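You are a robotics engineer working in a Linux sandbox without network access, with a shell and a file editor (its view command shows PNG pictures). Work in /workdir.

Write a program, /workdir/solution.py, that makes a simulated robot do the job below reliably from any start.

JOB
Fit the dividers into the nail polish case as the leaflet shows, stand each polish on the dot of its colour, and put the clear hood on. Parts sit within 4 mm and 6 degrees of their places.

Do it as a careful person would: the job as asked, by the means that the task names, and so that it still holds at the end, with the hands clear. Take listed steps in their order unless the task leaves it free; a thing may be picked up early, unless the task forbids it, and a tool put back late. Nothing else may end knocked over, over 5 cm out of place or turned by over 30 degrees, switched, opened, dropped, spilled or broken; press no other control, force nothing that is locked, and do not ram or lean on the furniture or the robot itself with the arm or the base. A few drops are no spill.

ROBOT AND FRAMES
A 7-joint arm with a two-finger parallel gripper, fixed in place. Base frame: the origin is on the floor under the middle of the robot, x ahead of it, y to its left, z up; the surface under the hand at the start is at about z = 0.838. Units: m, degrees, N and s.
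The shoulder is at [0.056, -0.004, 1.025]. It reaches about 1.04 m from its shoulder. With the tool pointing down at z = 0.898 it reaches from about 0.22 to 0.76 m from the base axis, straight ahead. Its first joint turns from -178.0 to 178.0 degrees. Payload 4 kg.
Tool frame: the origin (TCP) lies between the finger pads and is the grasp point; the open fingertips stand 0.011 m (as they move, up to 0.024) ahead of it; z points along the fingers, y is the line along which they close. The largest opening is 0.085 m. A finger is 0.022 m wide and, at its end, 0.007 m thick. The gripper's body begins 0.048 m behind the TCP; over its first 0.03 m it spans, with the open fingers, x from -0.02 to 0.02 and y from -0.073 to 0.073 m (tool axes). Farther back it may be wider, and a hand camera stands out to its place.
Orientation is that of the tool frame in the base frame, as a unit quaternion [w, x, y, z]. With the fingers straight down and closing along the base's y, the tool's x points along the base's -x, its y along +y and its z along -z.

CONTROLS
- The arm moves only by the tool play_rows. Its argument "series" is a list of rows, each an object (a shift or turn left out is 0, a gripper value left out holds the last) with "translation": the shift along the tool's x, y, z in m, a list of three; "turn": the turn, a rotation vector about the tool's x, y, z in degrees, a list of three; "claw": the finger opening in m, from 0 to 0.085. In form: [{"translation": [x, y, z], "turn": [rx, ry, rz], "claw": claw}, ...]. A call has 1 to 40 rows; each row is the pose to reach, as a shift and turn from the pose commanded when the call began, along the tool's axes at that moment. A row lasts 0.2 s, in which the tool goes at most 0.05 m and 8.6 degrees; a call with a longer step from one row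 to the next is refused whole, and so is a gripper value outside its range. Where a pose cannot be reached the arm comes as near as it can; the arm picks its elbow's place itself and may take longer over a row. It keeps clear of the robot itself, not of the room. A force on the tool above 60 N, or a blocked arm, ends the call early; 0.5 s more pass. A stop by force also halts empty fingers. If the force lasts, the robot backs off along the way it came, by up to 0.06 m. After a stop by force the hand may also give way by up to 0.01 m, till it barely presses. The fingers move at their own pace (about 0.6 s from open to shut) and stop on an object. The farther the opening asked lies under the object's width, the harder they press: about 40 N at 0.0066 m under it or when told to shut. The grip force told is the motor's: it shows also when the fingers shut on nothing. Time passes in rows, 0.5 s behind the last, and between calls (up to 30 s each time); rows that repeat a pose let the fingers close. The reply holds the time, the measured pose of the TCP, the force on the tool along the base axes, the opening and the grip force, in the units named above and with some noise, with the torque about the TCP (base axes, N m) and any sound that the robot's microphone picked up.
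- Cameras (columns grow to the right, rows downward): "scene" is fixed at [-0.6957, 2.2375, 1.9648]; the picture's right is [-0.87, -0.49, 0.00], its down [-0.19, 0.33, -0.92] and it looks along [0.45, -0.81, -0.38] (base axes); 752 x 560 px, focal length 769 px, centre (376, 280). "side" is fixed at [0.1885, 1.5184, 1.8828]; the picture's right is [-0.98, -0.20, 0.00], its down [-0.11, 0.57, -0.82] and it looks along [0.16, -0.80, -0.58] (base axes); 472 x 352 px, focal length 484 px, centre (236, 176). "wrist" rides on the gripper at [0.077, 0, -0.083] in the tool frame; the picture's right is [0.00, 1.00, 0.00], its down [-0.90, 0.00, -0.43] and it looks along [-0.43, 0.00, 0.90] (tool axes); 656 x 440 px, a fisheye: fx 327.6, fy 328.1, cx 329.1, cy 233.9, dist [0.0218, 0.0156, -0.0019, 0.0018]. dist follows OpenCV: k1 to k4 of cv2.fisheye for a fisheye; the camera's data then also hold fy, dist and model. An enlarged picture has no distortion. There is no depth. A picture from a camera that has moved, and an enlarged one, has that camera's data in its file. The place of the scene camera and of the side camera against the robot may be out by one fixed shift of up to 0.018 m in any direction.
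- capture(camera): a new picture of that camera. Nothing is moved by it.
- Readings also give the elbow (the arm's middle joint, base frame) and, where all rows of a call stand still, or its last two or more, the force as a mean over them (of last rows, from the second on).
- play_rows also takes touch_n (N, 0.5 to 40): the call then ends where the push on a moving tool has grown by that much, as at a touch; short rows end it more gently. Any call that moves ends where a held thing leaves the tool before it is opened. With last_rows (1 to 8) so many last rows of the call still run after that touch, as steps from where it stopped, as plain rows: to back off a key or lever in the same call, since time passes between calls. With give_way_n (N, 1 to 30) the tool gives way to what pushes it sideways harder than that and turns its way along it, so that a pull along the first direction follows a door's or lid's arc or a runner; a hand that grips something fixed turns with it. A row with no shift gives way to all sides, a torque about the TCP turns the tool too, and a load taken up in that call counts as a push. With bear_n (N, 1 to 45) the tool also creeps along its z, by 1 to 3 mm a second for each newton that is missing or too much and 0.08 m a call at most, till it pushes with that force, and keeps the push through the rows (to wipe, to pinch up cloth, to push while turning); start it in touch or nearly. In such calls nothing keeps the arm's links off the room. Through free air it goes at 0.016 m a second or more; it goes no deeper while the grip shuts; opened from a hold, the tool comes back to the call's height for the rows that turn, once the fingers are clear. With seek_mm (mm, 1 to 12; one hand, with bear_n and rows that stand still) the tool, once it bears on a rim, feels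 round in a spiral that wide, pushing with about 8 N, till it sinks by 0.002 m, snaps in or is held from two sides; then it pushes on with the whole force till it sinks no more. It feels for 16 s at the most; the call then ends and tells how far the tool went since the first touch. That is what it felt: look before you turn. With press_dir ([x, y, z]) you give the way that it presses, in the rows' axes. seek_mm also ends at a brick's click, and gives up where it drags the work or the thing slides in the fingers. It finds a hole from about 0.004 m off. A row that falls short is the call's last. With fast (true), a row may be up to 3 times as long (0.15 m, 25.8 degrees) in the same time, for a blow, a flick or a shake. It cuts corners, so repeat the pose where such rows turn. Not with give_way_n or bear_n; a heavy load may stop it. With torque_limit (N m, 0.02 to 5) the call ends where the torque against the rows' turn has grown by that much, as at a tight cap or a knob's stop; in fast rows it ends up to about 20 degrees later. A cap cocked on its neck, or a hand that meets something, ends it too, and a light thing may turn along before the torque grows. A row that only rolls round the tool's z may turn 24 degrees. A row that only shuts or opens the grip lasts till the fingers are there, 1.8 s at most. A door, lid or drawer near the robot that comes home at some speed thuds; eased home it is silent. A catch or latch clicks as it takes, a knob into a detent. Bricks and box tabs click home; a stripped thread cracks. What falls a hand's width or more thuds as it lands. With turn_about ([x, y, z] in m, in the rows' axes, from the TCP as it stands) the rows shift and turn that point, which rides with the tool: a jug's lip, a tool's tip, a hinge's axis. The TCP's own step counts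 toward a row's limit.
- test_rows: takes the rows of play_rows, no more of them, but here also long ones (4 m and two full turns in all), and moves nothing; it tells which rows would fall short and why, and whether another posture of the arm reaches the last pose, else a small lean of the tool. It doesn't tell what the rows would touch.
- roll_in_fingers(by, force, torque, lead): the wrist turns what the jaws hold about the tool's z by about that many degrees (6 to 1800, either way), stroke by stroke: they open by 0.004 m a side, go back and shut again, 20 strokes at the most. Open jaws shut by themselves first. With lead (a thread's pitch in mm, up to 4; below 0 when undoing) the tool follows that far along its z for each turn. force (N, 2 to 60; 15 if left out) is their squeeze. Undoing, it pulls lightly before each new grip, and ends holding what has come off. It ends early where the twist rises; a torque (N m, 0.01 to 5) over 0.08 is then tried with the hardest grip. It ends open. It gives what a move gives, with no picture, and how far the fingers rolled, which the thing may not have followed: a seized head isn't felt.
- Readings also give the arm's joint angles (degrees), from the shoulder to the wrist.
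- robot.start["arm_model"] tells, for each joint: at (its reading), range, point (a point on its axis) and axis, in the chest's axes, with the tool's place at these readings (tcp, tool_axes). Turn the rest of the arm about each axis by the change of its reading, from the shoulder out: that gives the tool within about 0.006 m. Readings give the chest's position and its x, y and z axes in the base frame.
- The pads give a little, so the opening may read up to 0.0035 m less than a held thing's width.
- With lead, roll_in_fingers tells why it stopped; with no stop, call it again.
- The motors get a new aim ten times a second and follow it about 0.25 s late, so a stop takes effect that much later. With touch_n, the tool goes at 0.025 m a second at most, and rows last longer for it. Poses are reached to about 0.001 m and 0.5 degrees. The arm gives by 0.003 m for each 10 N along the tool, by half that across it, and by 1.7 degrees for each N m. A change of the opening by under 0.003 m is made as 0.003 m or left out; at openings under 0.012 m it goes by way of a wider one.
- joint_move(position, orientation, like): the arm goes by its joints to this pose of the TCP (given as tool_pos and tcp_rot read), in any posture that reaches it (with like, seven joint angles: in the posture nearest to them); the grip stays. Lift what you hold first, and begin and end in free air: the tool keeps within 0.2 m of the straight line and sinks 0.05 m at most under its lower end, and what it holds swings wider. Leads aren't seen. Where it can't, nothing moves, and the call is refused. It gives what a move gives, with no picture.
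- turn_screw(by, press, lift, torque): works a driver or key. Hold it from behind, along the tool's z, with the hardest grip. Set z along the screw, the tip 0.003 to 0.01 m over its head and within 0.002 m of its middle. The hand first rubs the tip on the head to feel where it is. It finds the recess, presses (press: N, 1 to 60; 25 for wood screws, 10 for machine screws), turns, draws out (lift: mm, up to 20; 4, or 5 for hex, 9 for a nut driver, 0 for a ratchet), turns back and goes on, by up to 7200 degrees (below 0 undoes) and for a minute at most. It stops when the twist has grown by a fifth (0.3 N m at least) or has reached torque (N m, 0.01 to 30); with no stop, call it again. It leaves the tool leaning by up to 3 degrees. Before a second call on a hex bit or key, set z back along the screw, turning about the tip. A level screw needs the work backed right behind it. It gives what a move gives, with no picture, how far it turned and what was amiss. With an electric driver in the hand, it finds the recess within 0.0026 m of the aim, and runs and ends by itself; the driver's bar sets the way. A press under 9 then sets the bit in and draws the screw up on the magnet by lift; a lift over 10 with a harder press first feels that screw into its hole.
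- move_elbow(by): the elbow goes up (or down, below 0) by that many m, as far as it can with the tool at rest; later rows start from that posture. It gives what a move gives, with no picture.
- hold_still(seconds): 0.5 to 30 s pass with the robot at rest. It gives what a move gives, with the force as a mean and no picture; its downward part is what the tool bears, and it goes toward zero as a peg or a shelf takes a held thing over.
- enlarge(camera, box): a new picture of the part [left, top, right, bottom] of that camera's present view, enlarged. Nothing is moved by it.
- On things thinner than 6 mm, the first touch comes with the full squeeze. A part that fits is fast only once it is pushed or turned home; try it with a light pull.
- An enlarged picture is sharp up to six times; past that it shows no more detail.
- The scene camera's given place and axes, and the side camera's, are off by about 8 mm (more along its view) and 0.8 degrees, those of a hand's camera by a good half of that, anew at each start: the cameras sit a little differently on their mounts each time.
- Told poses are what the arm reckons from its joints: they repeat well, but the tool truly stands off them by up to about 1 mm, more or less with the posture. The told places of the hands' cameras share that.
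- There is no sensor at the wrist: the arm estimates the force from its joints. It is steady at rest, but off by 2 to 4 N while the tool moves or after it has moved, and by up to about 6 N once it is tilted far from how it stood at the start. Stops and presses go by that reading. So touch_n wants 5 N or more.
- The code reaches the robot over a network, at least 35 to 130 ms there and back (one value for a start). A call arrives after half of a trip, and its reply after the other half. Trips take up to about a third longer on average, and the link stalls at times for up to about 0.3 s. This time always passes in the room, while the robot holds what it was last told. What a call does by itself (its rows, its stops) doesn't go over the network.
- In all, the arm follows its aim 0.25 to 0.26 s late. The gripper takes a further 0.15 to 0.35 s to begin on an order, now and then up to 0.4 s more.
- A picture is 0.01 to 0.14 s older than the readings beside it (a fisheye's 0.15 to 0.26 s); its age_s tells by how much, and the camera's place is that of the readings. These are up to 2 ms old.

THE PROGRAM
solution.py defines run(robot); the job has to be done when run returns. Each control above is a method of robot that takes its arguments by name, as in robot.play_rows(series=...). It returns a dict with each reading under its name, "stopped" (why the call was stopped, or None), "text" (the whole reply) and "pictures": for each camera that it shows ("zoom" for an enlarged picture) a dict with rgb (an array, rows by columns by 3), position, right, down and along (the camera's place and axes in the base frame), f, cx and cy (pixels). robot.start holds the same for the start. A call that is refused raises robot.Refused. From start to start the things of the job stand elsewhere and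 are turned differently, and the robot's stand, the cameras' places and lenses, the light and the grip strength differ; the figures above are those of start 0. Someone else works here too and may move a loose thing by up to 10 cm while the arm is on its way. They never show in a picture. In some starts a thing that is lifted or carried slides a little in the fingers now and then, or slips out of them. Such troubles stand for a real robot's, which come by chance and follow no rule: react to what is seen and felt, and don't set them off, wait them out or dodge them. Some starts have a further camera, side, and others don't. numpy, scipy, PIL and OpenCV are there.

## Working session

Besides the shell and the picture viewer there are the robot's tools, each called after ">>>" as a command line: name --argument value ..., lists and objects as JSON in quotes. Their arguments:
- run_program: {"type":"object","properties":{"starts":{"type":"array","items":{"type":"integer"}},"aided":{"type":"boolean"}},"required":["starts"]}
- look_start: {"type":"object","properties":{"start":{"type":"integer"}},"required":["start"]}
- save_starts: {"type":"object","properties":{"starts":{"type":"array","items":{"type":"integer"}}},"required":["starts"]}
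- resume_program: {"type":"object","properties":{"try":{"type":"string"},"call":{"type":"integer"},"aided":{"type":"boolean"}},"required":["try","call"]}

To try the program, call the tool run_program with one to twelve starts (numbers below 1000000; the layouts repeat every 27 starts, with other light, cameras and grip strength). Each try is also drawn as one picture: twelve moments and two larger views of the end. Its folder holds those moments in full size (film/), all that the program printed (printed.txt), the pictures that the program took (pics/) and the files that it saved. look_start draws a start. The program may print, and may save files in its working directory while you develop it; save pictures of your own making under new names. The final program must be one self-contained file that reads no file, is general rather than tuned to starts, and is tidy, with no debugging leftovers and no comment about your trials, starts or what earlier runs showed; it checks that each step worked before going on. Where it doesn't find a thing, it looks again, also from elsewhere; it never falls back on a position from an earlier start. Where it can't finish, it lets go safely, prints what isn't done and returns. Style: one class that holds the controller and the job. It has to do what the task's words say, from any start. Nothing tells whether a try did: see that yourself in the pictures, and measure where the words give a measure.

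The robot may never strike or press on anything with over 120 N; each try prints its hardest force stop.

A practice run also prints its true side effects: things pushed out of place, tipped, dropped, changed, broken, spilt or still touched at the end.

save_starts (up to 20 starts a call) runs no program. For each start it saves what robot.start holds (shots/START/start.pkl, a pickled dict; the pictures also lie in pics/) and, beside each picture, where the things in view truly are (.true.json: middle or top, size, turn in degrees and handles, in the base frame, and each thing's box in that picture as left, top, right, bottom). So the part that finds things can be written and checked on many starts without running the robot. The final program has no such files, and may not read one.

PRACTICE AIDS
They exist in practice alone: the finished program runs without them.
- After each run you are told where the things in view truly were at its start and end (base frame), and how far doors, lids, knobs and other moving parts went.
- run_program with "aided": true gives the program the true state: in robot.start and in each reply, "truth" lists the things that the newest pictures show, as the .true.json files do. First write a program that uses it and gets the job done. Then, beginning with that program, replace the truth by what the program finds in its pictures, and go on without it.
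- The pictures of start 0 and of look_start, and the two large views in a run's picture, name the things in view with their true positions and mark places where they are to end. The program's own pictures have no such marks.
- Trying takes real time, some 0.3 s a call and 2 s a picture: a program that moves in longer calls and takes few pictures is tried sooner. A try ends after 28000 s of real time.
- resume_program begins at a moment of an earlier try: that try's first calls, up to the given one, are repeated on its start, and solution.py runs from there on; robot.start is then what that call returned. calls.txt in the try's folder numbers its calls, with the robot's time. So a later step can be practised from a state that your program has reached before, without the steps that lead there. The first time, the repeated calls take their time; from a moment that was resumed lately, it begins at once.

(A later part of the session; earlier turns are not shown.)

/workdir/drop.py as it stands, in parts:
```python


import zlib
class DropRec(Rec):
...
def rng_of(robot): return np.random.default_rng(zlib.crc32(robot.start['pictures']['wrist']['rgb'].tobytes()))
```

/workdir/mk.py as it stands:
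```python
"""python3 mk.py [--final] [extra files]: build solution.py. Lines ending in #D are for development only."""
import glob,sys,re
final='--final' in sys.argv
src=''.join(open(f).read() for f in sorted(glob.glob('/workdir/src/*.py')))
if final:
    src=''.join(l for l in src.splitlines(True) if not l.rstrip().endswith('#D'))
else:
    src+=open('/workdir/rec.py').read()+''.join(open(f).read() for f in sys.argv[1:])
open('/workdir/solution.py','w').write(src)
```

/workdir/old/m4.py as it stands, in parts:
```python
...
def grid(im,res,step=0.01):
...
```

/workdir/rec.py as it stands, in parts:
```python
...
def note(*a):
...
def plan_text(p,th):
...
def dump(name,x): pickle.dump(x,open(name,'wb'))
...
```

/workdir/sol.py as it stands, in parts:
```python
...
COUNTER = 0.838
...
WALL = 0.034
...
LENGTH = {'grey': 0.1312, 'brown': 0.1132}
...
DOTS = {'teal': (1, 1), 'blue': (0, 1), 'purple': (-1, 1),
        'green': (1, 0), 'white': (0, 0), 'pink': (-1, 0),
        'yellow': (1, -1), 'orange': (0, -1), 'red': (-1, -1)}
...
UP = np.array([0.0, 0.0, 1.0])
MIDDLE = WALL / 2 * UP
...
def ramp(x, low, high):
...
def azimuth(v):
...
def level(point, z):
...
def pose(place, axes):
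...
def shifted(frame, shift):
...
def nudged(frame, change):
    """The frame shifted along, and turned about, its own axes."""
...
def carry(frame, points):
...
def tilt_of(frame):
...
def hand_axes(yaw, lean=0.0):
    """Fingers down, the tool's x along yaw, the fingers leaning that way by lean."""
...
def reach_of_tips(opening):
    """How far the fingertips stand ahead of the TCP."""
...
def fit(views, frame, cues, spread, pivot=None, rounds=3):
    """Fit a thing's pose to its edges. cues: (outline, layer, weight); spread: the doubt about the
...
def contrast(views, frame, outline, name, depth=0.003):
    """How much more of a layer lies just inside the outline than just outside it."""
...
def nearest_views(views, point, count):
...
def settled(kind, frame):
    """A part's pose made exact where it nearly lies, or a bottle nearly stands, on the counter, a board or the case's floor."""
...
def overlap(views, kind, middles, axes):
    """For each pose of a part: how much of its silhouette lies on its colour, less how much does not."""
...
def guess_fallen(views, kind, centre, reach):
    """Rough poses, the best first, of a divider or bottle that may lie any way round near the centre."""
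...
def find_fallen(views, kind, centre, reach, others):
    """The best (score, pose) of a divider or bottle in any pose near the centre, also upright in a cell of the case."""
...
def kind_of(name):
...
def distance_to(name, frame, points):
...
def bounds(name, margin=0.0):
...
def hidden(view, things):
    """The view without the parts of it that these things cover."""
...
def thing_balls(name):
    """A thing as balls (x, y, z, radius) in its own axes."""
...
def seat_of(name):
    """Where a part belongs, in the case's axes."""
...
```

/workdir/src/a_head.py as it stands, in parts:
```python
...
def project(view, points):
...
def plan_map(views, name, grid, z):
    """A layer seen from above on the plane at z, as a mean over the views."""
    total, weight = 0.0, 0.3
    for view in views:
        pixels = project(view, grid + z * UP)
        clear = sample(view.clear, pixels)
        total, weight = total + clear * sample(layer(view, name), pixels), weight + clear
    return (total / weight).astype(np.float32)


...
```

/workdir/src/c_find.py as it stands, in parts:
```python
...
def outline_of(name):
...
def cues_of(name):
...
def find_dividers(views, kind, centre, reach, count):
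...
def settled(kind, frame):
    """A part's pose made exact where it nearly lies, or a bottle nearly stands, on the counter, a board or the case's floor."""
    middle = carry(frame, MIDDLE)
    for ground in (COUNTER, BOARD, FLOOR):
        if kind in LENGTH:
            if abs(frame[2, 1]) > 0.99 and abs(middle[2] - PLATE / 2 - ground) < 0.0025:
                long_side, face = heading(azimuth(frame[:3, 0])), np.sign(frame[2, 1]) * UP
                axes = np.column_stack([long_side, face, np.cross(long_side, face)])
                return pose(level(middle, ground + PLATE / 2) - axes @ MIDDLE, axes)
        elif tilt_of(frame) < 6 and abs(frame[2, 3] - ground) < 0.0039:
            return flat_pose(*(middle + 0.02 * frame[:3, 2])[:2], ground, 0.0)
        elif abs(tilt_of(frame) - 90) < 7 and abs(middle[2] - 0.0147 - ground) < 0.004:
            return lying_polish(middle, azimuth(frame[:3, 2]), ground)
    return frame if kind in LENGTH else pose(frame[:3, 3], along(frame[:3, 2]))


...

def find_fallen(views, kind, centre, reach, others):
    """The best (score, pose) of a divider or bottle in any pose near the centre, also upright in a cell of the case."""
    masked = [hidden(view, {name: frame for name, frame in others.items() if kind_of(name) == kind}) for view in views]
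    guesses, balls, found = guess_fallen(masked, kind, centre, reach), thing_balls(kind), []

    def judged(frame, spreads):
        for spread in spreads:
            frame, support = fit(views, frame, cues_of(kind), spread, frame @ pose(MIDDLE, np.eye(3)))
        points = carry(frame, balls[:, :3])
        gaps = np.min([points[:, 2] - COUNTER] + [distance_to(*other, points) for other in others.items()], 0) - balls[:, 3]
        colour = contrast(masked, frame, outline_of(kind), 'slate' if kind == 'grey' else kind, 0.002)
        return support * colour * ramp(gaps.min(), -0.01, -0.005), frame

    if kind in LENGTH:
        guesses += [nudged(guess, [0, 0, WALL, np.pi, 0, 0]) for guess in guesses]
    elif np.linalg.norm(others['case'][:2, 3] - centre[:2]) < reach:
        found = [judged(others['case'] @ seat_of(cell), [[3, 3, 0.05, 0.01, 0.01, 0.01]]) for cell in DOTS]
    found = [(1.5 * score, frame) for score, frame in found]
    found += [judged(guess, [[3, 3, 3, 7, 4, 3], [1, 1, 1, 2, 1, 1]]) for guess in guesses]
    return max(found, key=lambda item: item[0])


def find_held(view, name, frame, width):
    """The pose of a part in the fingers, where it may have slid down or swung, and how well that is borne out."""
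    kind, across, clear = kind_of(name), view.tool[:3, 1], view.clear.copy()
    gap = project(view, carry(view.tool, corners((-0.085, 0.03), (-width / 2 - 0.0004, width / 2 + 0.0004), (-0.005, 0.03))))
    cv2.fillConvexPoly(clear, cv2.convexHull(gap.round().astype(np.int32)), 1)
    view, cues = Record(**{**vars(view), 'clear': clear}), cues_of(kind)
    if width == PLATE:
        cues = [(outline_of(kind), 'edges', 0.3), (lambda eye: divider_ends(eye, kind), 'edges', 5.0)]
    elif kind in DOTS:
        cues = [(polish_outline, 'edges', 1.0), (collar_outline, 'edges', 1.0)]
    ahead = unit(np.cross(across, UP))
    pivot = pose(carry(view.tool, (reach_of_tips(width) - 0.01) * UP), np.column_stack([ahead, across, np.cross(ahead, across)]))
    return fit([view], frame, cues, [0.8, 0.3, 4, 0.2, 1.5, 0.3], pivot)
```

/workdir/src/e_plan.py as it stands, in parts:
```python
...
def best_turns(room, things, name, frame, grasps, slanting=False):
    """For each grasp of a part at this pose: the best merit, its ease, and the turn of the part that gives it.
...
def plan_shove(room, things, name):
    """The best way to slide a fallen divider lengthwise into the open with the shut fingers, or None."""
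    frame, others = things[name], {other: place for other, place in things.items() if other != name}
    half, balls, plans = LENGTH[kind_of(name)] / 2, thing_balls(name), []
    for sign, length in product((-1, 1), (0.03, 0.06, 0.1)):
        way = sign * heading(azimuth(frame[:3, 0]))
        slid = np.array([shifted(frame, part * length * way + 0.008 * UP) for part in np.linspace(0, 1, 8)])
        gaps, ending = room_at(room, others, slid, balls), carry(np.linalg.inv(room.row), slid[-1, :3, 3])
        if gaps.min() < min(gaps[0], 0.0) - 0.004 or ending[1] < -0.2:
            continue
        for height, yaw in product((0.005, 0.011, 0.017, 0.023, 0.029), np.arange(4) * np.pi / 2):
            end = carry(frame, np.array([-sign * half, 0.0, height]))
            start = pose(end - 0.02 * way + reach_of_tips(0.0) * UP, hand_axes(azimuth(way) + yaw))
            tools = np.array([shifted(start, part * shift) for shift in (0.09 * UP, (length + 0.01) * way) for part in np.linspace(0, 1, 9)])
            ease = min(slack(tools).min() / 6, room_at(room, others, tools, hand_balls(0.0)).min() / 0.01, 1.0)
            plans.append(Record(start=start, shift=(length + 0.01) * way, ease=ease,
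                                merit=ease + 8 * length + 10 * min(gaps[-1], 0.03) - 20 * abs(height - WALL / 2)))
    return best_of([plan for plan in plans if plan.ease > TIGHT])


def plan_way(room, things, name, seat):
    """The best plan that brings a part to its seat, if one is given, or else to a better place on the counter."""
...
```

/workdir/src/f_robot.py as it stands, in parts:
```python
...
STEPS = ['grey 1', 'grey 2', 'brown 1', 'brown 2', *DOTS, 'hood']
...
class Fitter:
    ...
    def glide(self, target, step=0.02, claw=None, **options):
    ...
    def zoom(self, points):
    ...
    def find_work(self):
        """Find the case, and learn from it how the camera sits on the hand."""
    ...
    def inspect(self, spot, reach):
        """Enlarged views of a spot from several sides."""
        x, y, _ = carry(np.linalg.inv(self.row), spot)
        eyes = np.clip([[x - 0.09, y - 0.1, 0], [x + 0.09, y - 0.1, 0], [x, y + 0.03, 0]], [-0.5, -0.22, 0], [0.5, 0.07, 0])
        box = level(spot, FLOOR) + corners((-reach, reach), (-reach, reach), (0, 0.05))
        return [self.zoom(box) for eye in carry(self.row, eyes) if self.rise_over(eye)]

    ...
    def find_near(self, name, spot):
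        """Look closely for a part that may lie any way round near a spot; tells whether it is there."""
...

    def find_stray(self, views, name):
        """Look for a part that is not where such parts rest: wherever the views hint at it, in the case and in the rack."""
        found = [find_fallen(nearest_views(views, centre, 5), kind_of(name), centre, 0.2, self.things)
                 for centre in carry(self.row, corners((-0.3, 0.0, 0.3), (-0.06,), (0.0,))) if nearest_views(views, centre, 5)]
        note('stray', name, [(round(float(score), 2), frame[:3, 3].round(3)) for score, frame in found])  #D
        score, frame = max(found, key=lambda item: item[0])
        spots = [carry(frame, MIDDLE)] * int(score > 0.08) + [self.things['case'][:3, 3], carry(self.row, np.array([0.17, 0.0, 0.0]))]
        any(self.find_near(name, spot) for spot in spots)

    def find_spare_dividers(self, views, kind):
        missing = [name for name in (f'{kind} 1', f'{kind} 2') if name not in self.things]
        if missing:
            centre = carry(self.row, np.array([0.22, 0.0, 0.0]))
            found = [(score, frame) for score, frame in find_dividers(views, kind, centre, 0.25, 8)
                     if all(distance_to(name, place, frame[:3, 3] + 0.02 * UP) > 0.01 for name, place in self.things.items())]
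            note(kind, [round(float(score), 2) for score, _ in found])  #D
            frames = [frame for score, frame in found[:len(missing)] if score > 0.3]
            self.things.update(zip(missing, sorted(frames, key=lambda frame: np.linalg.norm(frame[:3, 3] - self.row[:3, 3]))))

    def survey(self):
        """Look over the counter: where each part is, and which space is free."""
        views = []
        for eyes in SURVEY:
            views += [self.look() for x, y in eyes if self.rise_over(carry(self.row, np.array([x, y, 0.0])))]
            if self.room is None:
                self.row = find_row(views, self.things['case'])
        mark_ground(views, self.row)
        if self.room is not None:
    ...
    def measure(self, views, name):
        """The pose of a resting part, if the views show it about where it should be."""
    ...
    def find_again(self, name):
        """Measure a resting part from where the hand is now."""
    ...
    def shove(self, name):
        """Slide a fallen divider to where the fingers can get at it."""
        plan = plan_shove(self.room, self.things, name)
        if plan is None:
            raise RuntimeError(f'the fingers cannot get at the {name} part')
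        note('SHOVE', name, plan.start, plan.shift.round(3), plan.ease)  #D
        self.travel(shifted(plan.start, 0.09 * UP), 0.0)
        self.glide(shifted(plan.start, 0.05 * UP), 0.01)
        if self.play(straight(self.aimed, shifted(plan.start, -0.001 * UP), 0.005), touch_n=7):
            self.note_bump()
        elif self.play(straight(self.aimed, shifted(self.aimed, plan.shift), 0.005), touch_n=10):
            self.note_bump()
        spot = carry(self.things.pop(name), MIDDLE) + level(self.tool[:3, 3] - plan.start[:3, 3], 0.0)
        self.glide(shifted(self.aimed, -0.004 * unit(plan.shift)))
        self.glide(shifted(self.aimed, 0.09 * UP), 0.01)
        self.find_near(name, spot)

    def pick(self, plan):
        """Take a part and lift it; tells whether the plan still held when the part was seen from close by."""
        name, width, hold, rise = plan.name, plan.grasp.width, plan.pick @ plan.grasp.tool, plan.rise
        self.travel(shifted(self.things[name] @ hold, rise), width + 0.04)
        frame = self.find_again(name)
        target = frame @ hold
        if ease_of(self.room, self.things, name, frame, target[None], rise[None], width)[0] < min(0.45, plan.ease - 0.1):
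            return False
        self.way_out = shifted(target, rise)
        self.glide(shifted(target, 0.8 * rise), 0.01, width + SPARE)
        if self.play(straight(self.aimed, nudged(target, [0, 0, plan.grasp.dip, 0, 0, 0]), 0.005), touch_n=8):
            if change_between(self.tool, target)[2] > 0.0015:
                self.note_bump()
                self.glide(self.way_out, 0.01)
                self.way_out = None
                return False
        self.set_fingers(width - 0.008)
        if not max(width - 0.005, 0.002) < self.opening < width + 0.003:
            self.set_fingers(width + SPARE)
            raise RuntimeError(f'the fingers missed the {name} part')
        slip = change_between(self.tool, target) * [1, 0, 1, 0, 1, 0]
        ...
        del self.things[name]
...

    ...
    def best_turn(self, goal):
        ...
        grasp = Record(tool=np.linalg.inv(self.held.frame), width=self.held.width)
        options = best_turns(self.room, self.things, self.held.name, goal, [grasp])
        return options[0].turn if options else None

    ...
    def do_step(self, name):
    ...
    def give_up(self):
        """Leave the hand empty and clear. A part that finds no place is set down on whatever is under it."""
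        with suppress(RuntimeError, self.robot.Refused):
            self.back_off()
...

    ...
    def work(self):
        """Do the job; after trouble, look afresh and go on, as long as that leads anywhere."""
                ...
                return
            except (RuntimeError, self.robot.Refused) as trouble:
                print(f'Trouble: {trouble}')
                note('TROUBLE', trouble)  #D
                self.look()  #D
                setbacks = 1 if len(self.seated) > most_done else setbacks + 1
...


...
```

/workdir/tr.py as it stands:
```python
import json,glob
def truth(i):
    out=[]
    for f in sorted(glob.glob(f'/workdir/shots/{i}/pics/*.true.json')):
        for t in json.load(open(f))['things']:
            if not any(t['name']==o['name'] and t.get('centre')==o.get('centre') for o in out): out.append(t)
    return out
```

View /workdir/v/m.png

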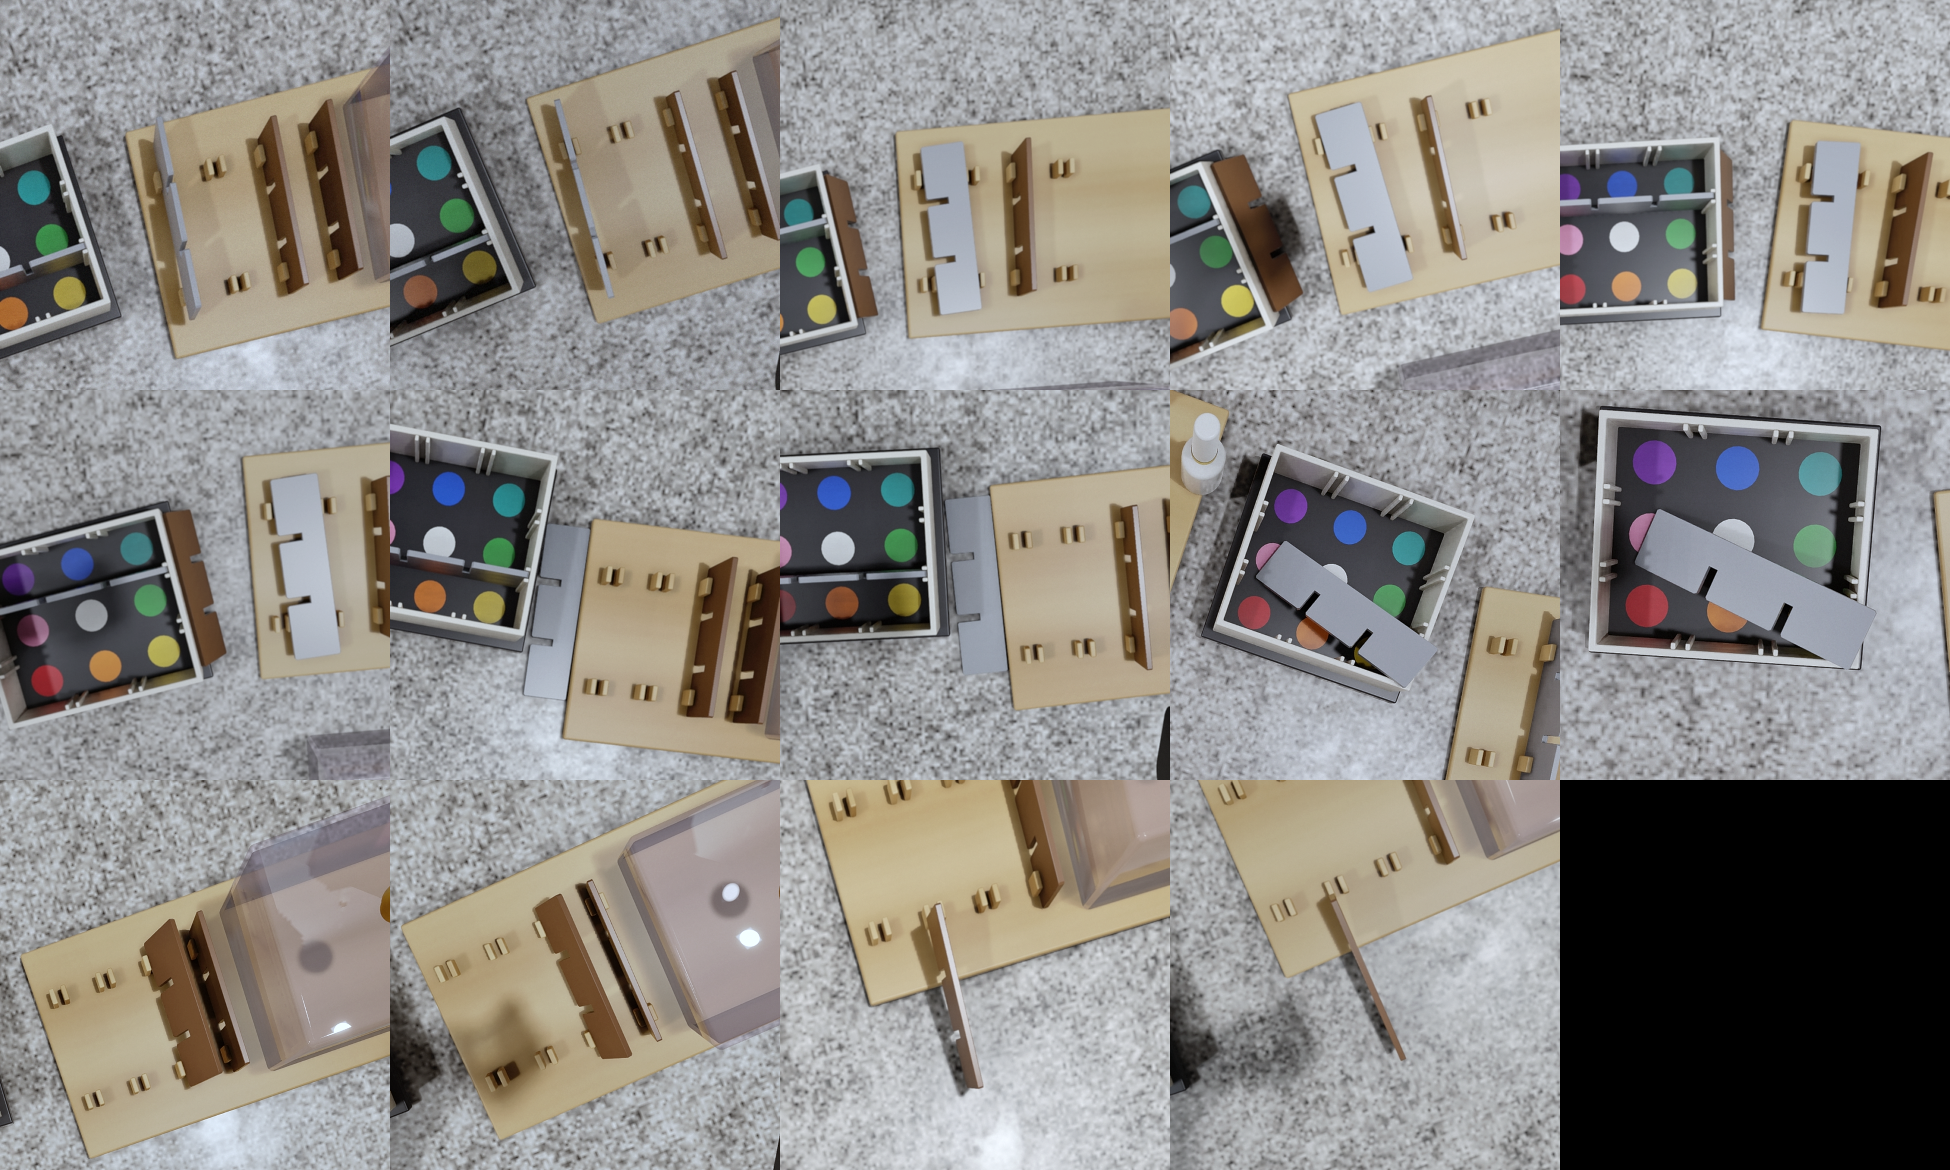

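```bash
cd /workdir && export OMP_NUM_THREADS=1 && cat > t51.py <<'EOF'
from dev import *
D=pickle.load(open('v/strays.pk','rb'))
for d in D:
    for v in d.Z: v.token=object()
    masked=[hidden(v,{n:f for n,f in d.things.items() if kind_of(n)==d.kind}) for v in d.Z]
    s,f=find_fallen(d.Z,d.kind,d.c,.02,d.things)
    m=lambda f: overlap(masked,d.kind,carry(f,MIDDLE)[None],f[None,:3,:3])[0]
    print(d.run,d.kind,'close %.2f'%s,((carry(f,MIDDLE)-d.c)*1e3).round(1),'tilt %.0f/%d'%(tilt_of(f),d.T['tilt']),'merit %.3f'%m(f))
    t=time.time(); G=guess_fallen(masked,d.kind,d.c+.02,.09)
    for g in G: print('    ',((carry(g,MIDDLE)-d.c)*1e3).round(1),'tilt %.0f'%tilt_of(g),'merit %.3f'%m(g))
    print('   t %.1f'%(time.time()-t))
EOF
python3 t51.py
```

```text
019_start81 grey close 0.37 [-0.2  0.6 -0.4] tilt 6/7 merit 0.014
     [-13.1   2.2  15.6] tilt 172 merit 0.017
     [-9.8  2.2 24.7] tilt 16 merit 0.004
     [120.7 122.9  64.8] tilt 99 merit 0.001
     [119.6 105.3  55. ] tilt 164 merit 0.001
   t 0.2
019_start82 grey close 0.47 [ 1.3  0.4 -0.1] tilt 96/90 merit 0.109
     [1.3 1.2 5.6] tilt 92 merit 0.110
     [ 2.5  0.5 -3.1] tilt 94 merit 0.109
     [  5.    1.3 -11.5] tilt 84 merit 0.106
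   t 0.2
019_start82 brown close 0.44 [1.4 0.3 0.1] tilt 30/32 merit 0.077
     [ 2.6 -1.3  0.6] tilt 32 merit 0.090
     [-0.4 -0.5 11.2] tilt 31 merit 0.090
     [ 3.9  2.2 -7.9] tilt 45 merit 0.084
     [ 7.2  9.6 10.2] tilt 31 merit 0.074
   t 0.2
019_start84 grey close 0.49 [ 0.5 -0.3  1.8] tilt 93/90 merit 0.127
     [ 2.1 -0.8  3. ] tilt 89 merit 0.129
   t 0.2
019_start86 grey close 0.47 [0.3 0.6 0.8] tilt 94/91 merit 0.124
     [ 2.6 -2.9 -1.6] tilt 87 merit 0.127
     [ 0.7 -1.1  6.7] tilt 103 merit 0.126
     [  3.4  -3.2 -13.2] tilt 63 merit 0.120
     [  1.4  -4.7 -21. ] tilt 93 merit 0.115
   t 0.2
019_start87 brown close 0.22 [ -1.4   0.7 -11.6] tilt 34/31 merit 0.089
     [-1.6 -0.8 -8. ] tilt 136 merit 0.096
     [-0.8 -2.5  3.6] tilt 135 merit 0.095
     [  0.5   0.5 -19.8] tilt 29 merit 0.085
     [ 1.8  1.9 12. ] tilt 52 merit 0.081
   t 0.2
019_start88 brown close 0.39 [ 0.5 -0.4 -1.1] tilt 10/10 merit 0.020
     [-12.9  -0.2   3.2] tilt 6 merit 0.028
     [ 1.2  1.1 -9.4] tilt 1 merit 0.025
     [16.1  1.1 -4.5] tilt 5 merit 0.021
     [ 3.   1.2 -0.4] tilt 162 merit 0.018
   t 0.2
```

```bash
cd /workdir && export OMP_NUM_THREADS=1 && python3 - <<'EOF'
s=open('src/c_find.py').read()
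old=s[s.index("def find_fallen("):s.index("def find_held(")]
new='''def find_fallen(views, kind, centre, reach, others, retries=60):
    """The best (score, pose) of a divider or bottle in any pose near the centre, also upright in a cell of the case."""
    masked = [hidden(view, {name: frame for name, frame in others.items() if kind_of(name) == kind}) for view in views]
    random, balls, found = np.random.default_rng(0), thing_balls(kind), []

    def judged(frame, spreads=([3, 3, 3, 7, 4, 3], [1, 1, 1, 2, 1, 1])):
        for spread in spreads:
            frame, support = fit(views, frame, cues_of(kind), spread, frame @ pose(MIDDLE, np.eye(3)))
        points = carry(frame, balls[:, :3])
        gaps = np.min([points[:, 2] - COUNTER] + [distance_to(*other, points) for other in others.items()], 0) - balls[:, 3]
        colour = contrast(masked, frame, outline_of(kind), 'slate' if kind == 'grey' else kind, 0.002)
        return support * colour * ramp(gaps.min(), -0.01, -0.005), frame

    def flipped(frame):
        return nudged(frame, [0, 0, WALL, np.pi, 0, 0]) if kind in LENGTH else frame

    if kind in DOTS and np.linalg.norm(others['case'][:2, 3] - centre[:2]) < reach:
        found = [judged(others['case'] @ seat_of(cell), [[3, 3, 0.05, 0.01, 0.01, 0.01]]) for cell in DOTS]
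    found = [(1.5 * score, frame) for score, frame in found]
    guesses = guess_fallen(masked, kind, centre, reach)
    found += [judged(guess) for guess in guesses + [flipped(guess) for guess in guesses if kind in LENGTH]]
    for k in range(retries):
        _, frame = sorted(found, key=lambda item: -item[0])[random.integers(3)]
        sway = random.standard_normal(6) * [0.006, 0.002, 0.002, 0.2, 0.08, 0.02]
        found.append(judged(shifted(nudged(frame if k % 3 else flipped(frame), sway), random.normal(0, 0.008) * UP)))
    return max(found, key=lambda item: item[0])


'''
open('src/c_find.py','w').write(s.replace(old,new))
EOF
cat > t52.py <<'EOF'
from dev import *
D=pickle.load(open('v/strays.pk','rb'))
for d in D:
    for v in d.Z: v.token=object()
    print(d.run,d.kind,d.T['tilt'],end=': '); t=time.time()
    for off in ([.02,.02,0],[-.04,.01,0],[0,-.03,0]):
        s,f=find_fallen(d.Z,d.kind,d.c+off,.09,d.things,int(sys.argv[1]))
        print('%.2f'%s,((carry(f,MIDDLE)-d.c)*1e3).round(1),'%.0f'%tilt_of(f),end=' | ')
    print('t %.1f'%((time.time()-t)/3),flush=True)
EOF
python3 t52.py 60
```

```text
019_start81 grey 7: 0.37 [-0.2  0.6 -0.4] 6 | 0.01 [-101.9   95.3   60.4] 45 | 0.37 [-0.2  0.6 -0.4] 6 | t 10.4
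019_start82 grey 90: 0.49 [ 1.4  0.3 -0.4] 90 | 0.48 [ 1.2  0.3 -0.1] 94 | 0.51 [ 1.4  0.3 -0.3] 91 | t 13.5
019_start82 brown 32: 0.45 [1.5 0.3 0. ] 30 | 0.45 [ 1.5  0.3 -0.2] 30 | 0.45 [ 1.5  0.3 -0.1] 30 | t 11.5
019_start84 grey 90: Traceback (most recent call last):
  File "/workdir/t52.py", line 7, in <module>
    s,f=find_fallen(d.Z,d.kind,d.c+off,.09,d.things,int(sys.argv[1]))
        ~~~~~~~~~~~^^^^^^^^^^^^^^^^^^^^^^^^^^^^^^^^^^^^^^^^^^^^^^^^^^
  File "/workdir/sol.py", line 771, in find_fallen
    _, frame = sorted(found, key=lambda item: -item[0])[random.integers(3)]
               ~~~~~~~~~~~~~~~~~~~~~~~~~~~~~~~~~~~~~~~~^^^^^^^^^^^^^^^^^^^^
IndexError: list index out of range
```

```bash
cd /workdir && export OMP_NUM_THREADS=1 && python3 - <<'EOF'
s=open('src/c_find.py').read()
s=s.replace('''    found += [judged(guess) for guess in guesses + [flipped(guess) for guess in guesses if kind in LENGTH]]
''','''    if kind in LENGTH:
        guesses += [flipped(guess) for guess in guesses] + [frame for _, frame in find_dividers(masked, kind, centre, reach, 2)]
    found += [judged(guess) for guess in guesses]
''')
s=s.replace("[random.integers(3)]","[random.integers(min(len(found), 3))]")
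open('src/c_find.py','w').write(s)
EOF
python3 t52.py 40
```

```text
019_start81 grey 7: 0.37 [-0.2  0.6 -0.4] 6 | 0.37 [-0.2  0.6 -0.4] 6 | 0.37 [-0.2  0.6 -0.4] 6 | t 9.4
019_start82 grey 90: 0.48 [1.1 0.2 0.7] 89 | 0.48 [ 1.2  0.3 -0.1] 94 | 0.49 [ 1.3  0.4 -0.6] 93 | t 5.8
019_start82 brown 32: 0.45 [1.5 0.4 0. ] 30 | 0.45 [ 1.5  0.3 -0.2] 30 | 0.45 [ 1.5  0.3 -0.1] 30 | t 4.4
019_start84 grey 90: 0.49 [ 0.5 -0.4  1.9] 93 | 0.49 [ 0.5 -0.4  2. ] 93 | 0.50 [ 0.5 -0.4  1.9] 93 | t 4.6
019_start86 grey 91: 0.52 [0.1 0.4 0.8] 91 | 0.52 [0.1 0.3 0.9] 91 | 0.52 [0.1 0.4 0.9] 91 | t 10.5
019_start87 brown 31: 0.56 [-0.8 -0.3 -1.6] 30 | 0.55 [-0.9 -0.3 -1.5] 30 | 0.56 [-0.8 -0.3 -1.6] 30 | t 9.7
019_start88 brown 10: Traceback (most recent call last):
  File "/workdir/t52.py", line 7, in <module>
    s,f=find_fallen(d.Z,d.kind,d.c+off,.09,d.things,int(sys.argv[1]))
        ~~~~~~~~~~~^^^^^^^^^^^^^^^^^^^^^^^^^^^^^^^^^^^^^^^^^^^^^^^^^^
  File "/workdir/sol.py", line 770, in find_fallen
    guesses += [flipped(guess) for guess in guesses] + [frame for _, frame in find_dividers(masked, kind, centre, reach, 2)]
                                                                              ~~~~~~~~~~~~~^^^^^^^^^^^^^^^^^^^^^^^^^^^^^^^^
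  File "/workdir/sol.py", line 621, in find_dividers
    ground = BOARD if plan_map(near, 'wood', carry(flat_pose(x, y, 0, yaw), ring(0 * UP, 0.03, 12)[:, :3]), BOARD).mean() > 0.15 else COUNTER
                      ~~~~~~~~^^^^^^^^^^^^^^^^^^^^^^^^^^^^^^^^^^^^^^^^^^^^^^^^^^^^^^^^^^^^^^^^^^^^^^^^^^^^^^^^^^^^
  File "/workdir/sol.py", line 260, in plan_map
    return (total / weight).astype(np.float32)
           ^^^^^^^^^^^^^^^^^^^^^^^
AttributeError: 'float' object has no attribute 'astype'
```

```bash
cd /workdir && export OMP_NUM_THREADS=1 && python3 - <<'EOF'
s=open('src/b_fit.py').read()
open('src/b_fit.py','w').write(s)
s=open('src/a_head.py').read()
s=s.replace("    total, weight = 0.0, 0.3\n    for view in views:\n        pixels = project(view, grid + z * UP)","    total, weight = np.zeros(grid.shape[:-1], np.float32), 0.3\n    for view in views:\n        pixels = project(view, grid + z * UP)")
open('src/a_head.py','w').write(s)
s=open('src/c_find.py').read()
s=s.replace("retries=60","retries=40")
open('src/c_find.py','w').write(s)
EOF
grep -n "total, weight = np" src/*.py; sed -i 's/for d in D:/for d in D[int(sys.argv[2]):]:/' t52.py; python3 t52.py 40 6; python3 t48.py
```

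```text
src/a_head.py:255:    total, weight = np.zeros(grid.shape[:-1], np.float32), 0.3
019_start88 brown 10: 0.39 [ 0.6 -0.4 -1. ] 9 | 0.39 [ 0.5 -0.4 -1. ] 10 | 0.39 [ 0.5 -0.4 -1. ] 10 | t 8.2
110 orange 0.36 [0.8 1.4 0. ] tilt 0/0 t 8.3 cells 0.28/-0.01 0.23/-0.05 0.26/-0.01 0.24/-0.02 0.27/-0.07 0.31/0.00 0.29/-0.02 0.42/0.61 0.16/-0.03 
117 teal 0.47 [-0.8 -1.   0. ] tilt 0/0 t 7.0 cells 0.15/0.22 0.50/0.69 0.10/-0.06 0.12/0.00 0.16/0.00 0.12/0.00 0.13/0.00 0.15/0.00 0.13/0.00 
118 green 0.68 [-0.4 -0.8  0.1] tilt 75/79 t 9.1 cells 0.26/-0.05 0.25/-0.07 0.27/0.00 0.21/0.17 0.27/0.34 0.13/0.00 0.12/-0.00 0.23/0.26 0.15/0.00 
110 white -0.00 [60.9 -3.2  0. ] tilt 0/0 t 8.7 cells 0.27/-0.03 0.26/-0.05 0.26/-0.04 0.24/-0.13 0.59/0.34 0.30/-0.15 0.26/-0.09 0.24/-0.03 0.19/-0.16 
110 pink -0.00 [ 93.1 -36.3  -0. ] tilt 0/0 t 7.8 cells 0.26/-0.02 0.23/-0.00 0.25/-0.10 0.24/0.00 0.29/0.00 0.62/0.68 0.26/0.00 0.30/-0.00 0.25/0.00 
110 red 0.06 [ 57.  -56.2   4. ] tilt 0/0 t 7.3 cells 0.26/-0.00 0.23/-0.01 0.26/-0.00 0.24/-0.01 0.27/-0.02 0.31/-0.02 0.26/-0.03 0.39/-0.05 0.24/0.19 
117 white 0.08 [ -65.5 -376.8   27.7] tilt 10/0 t 7.8 cells 0.19/-0.08 0.27/-0.07 0.17/0.09 0.25/0.07 0.21/0.13 0.17/-0.11 0.19/-0.04 0.14/-0.02 0.20/-0.18 
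118 white 0.04 [ 203.3 -158.5   46.6] tilt 11/0 t 8.7 cells 0.30/-0.01 0.23/-0.09 0.29/-0.09 0.19/0.07 0.15/-0.04 0.17/-0.06 0.20/-0.00 0.17/-0.08 0.19/-0.16 
108 grey 0.46 [ 1.1 -0.6  2.1] tilt 88/88 t 11.2 cells 
```

```bash
cd /workdir && export OMP_NUM_THREADS=1 && python3 - <<'EOF'
s=open('src/e_plan.py').read()
old=s[s.index("        for height, yaw in product((0.005"):s.index("            tools = np.array([shifted(start, part")]
new='''        for height, aside, yaw in product((0.005, 0.011, 0.017, 0.029), (-0.007, 0.0, 0.007), np.arange(4) * np.pi / 2):
            end = carry(frame, np.array([-sign * half, 0.0, height])) + aside * np.cross(UP, way)
            start = pose(end - 0.02 * way + reach_of_tips(0.0) * UP, hand_axes(azimuth(way) + yaw))
'''
s=s.replace(old,new)
s=s.replace("- 20 * abs(height - WALL / 2)))","- 20 * (abs(height - WALL / 2) + abs(aside))))")
open('src/e_plan.py','w').write(s)
s=open('src/f_robot.py').read()
s=s.replace("options = best_turns(self.room, self.things, self.held.name, goal, [grasp])","options = best_turns(self.room, self.things, self.held.name, shifted(goal, 0.002 * UP), [grasp])")
open('src/f_robot.py','w').write(s)
EOF
cat > t53.py <<'EOF'
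from dev import *
exec(open('rec.py').read().split('class Rec')[0])
D=pickle.load(open('v/strays.pk','rb'))
if not hasattr(D[0],'f'):
    for d in D:
        for v in d.Z: v.token=object()
        d.f=find_fallen(d.Z,d.kind,d.c,.09,d.things)[1]
    pickle.dump(D,open('v/strays.pk','wb'))
for d in D:
    things=dict(d.things); name=d.name; room=d.room; things[name]=settled(d.kind,d.f); t=time.time()
    print(d.run,name,'tilt %.0f/%d'%(tilt_of(d.f),d.T['tilt']),end=' -> ')
    seat=things['case']@seat_of(name)
    for _ in range(4):
        p=plan_way(room,things,name,seat)
        if p is None:
            p=plan_shove(room,things,name); print('shove',p and (p.shift.round(3),round(p.ease,2)),end='; ')
            if p is None: break
            things[name]=shifted(things[name],p.shift*.9); continue
        print(p.name,'seat' if p.goal is seat else p.goal[:3,3].round(3),plan_text(p,things),'x%.0f'%(carry(p.grasp.tool,.02*UP)[0]*1e3),end='; ')
        if p.goal is seat: break
        things[p.name]=p.goal
    print('t %.0f'%(time.time()-t),flush=True)
EOF
python3 t53.py
```

```text
019_start81 grey 1 tilt 6/7 -> grey 1 seat m22.6 e2.72 w4 lean 6>0 q7 15>-80 x0; t 2
019_start82 grey 2 tilt 90/90 -> grey 2 [0.401 0.133 0.919] m28.6 e0.34 w34 lean 1>0 q7 17>20 x0; grey 2 seat m14.9 e0.85 w4 lean 90>0 q7 -84>-84 x0; t 4
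019_start82 brown 1 tilt 30/32 -> shove (array([-0.065, -0.089, -0.   ]), np.float64(0.78)); brown 1 seat m21.5 e1.33 w4 lean 30>0 q7 -36>8 x0; t 14
019_start84 grey 1 tilt 88/90 -> shove (array([0.07 , 0.085, 0.   ]), 1.0); grey 1 [0.573 0.138 0.926] m18.8 e0.33 w34 lean 0>0 q7 5>124 x20; grey 1 seat m14.9 e0.85 w4 lean 90>0 q7 -81>82 x0; t 13
019_start86 grey 1 tilt 92/91 -> grey 1 [ 0.5   -0.313  0.927] m25.8 e0.34 w34 lean 15>0 q7 -134>-45 x30; grey 1 seat m14.9 e0.85 w4 lean 90>0 q7 85>84 x0; t 3
019_start87 brown 1 tilt 30/31 -> shove (array([-0.074, -0.081,  0.   ]), 1.0); brown 1 seat m20.3 e1.06 w4 lean 30>0 q7 50>2 x0; t 13
019_start88 brown 1 tilt 10/10 -> brown 1 seat m22.0 e1.19 w4 lean 10>0 q7 33>-4 x0; t 2
```

```bash
cd /workdir && export OMP_NUM_THREADS=1 && python3 - <<'EOF'
s=open('src/f_robot.py').read()
old=s[s.index("    def find_spare_dividers("):s.index("    def survey(")]
new='''    def find_spare_dividers(self, views, kind):
        """Find the dividers of a kind that stand ready. One that doesn't is left the earlier turn."""
        def in_rack(frame):
            return self.room is None or any(np.linalg.norm((frame - slot)[:2, 3]) < 0.005 for slot in self.room.fixed.values())

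        missing = [name for name in (f'{kind} 2', f'{kind} 1') if name not in self.things]
        if missing:
            centre = carry(self.row, np.array([0.22, 0.0, 0.0]))
            found = [(score, frame) for score, frame in find_dividers(views, kind, centre, 0.25, 8)
                     if all(distance_to(name, place, frame[:3, 3] + 0.02 * UP) > 0.01 for name, place in self.things.items())]
            note(kind, [round(float(score), 2) for score, _ in found])  #D
            frames = [frame for score, frame in found if score > (0.3 if in_rack(frame) else 0.6)][:len(missing)]
            self.things.update(zip(missing, sorted(frames, key=lambda frame: -np.linalg.norm((frame - self.row)[:3, 3]))))

'''
s=s.replace(old,new)
s=s.replace('''        frame = self.find_again(name)
        target = frame @ hold
''','''        frame = self.measure([self.zoom(carry(self.things[name], bounds(name, 0.012)))], name)
        if frame is None:
            self.seek(name, carry(self.things[name], MIDDLE))
            return False
        self.things[name], target = frame, frame @ hold
''')
s=s.replace('''    def find_stray(self''','''    def seek(self, name, spot):
        """Find a part anew that has left its known place for somewhere near the spot."""
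        del self.things[name]
        if name == 'hood' or not self.find_near(name, spot):
            raise RuntimeError(f'the {name} part is not where it should be')

    def find_stray(self''')
s=s.replace('''        spot = carry(self.things.pop(name), MIDDLE) + level(self.tool[:3, 3] - plan.start[:3, 3], 0.0)''','''        spot = carry(self.things[name], MIDDLE) + level(self.tool[:3, 3] - plan.start[:3, 3], 0.0)''')
s=s.replace('''        self.glide(shifted(self.aimed, 0.09 * UP), 0.01)
        self.find_near(name, spot)''','''        self.glide(shifted(self.aimed, 0.09 * UP), 0.01)
        self.seek(name, spot)''')
s=s.replace("[[x - 0.09, y - 0.1, 0], [x + 0.09, y - 0.1, 0], [x, y + 0.03, 0]]","[[x - 0.11, y - 0.1, 0], [x + 0.11, y - 0.1, 0], [x, y + 0.03, 0]]")
s=s.replace('''            except (RuntimeError, self.robot.Refused) as trouble:
                print(f'Trouble: {trouble}')
                note('TROUBLE', trouble)  #D
''','''            except Exception as trouble:
                print(f'Trouble: {trouble}')
                note('TROUBLE', trouble, '' if type(trouble) is RuntimeError else __import__('traceback').format_exc())  #D
''')
s=s.replace("with suppress(RuntimeError, self.robot.Refused):","with suppress(Exception):")
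s=s.replace("nearest_views(views, centre, 5), kind_of(name), centre, 0.2, self.things)","nearest_views(views, centre, 5), kind_of(name), centre, 0.2, self.things, 10)")
open('src/f_robot.py','w').write(s)
EOF
cat > x3.py <<'EOF'
class Short(Dropper):
    def assemble(self):
        if self.row is None: self.find_work()
        self.survey()
        for name in STEPS[:4]: self.do_step(name)
def run(robot):
    np.set_printoptions(suppress=True,linewidth=200)
    rng=rng_of(robot); F=Short(DropRec(robot))
    F.drops={STEPS[k]:int(rng.integers(4,26)) for k in (rng.integers(0,2),rng.integers(2,4))}
    F.work()
EOF
python3 mk.py drop.py x3.py && python3 -c "import solution" && grep -n "seated.pop" src/f_robot.py
```

```text
403:        self.seated.pop(name, None)
```

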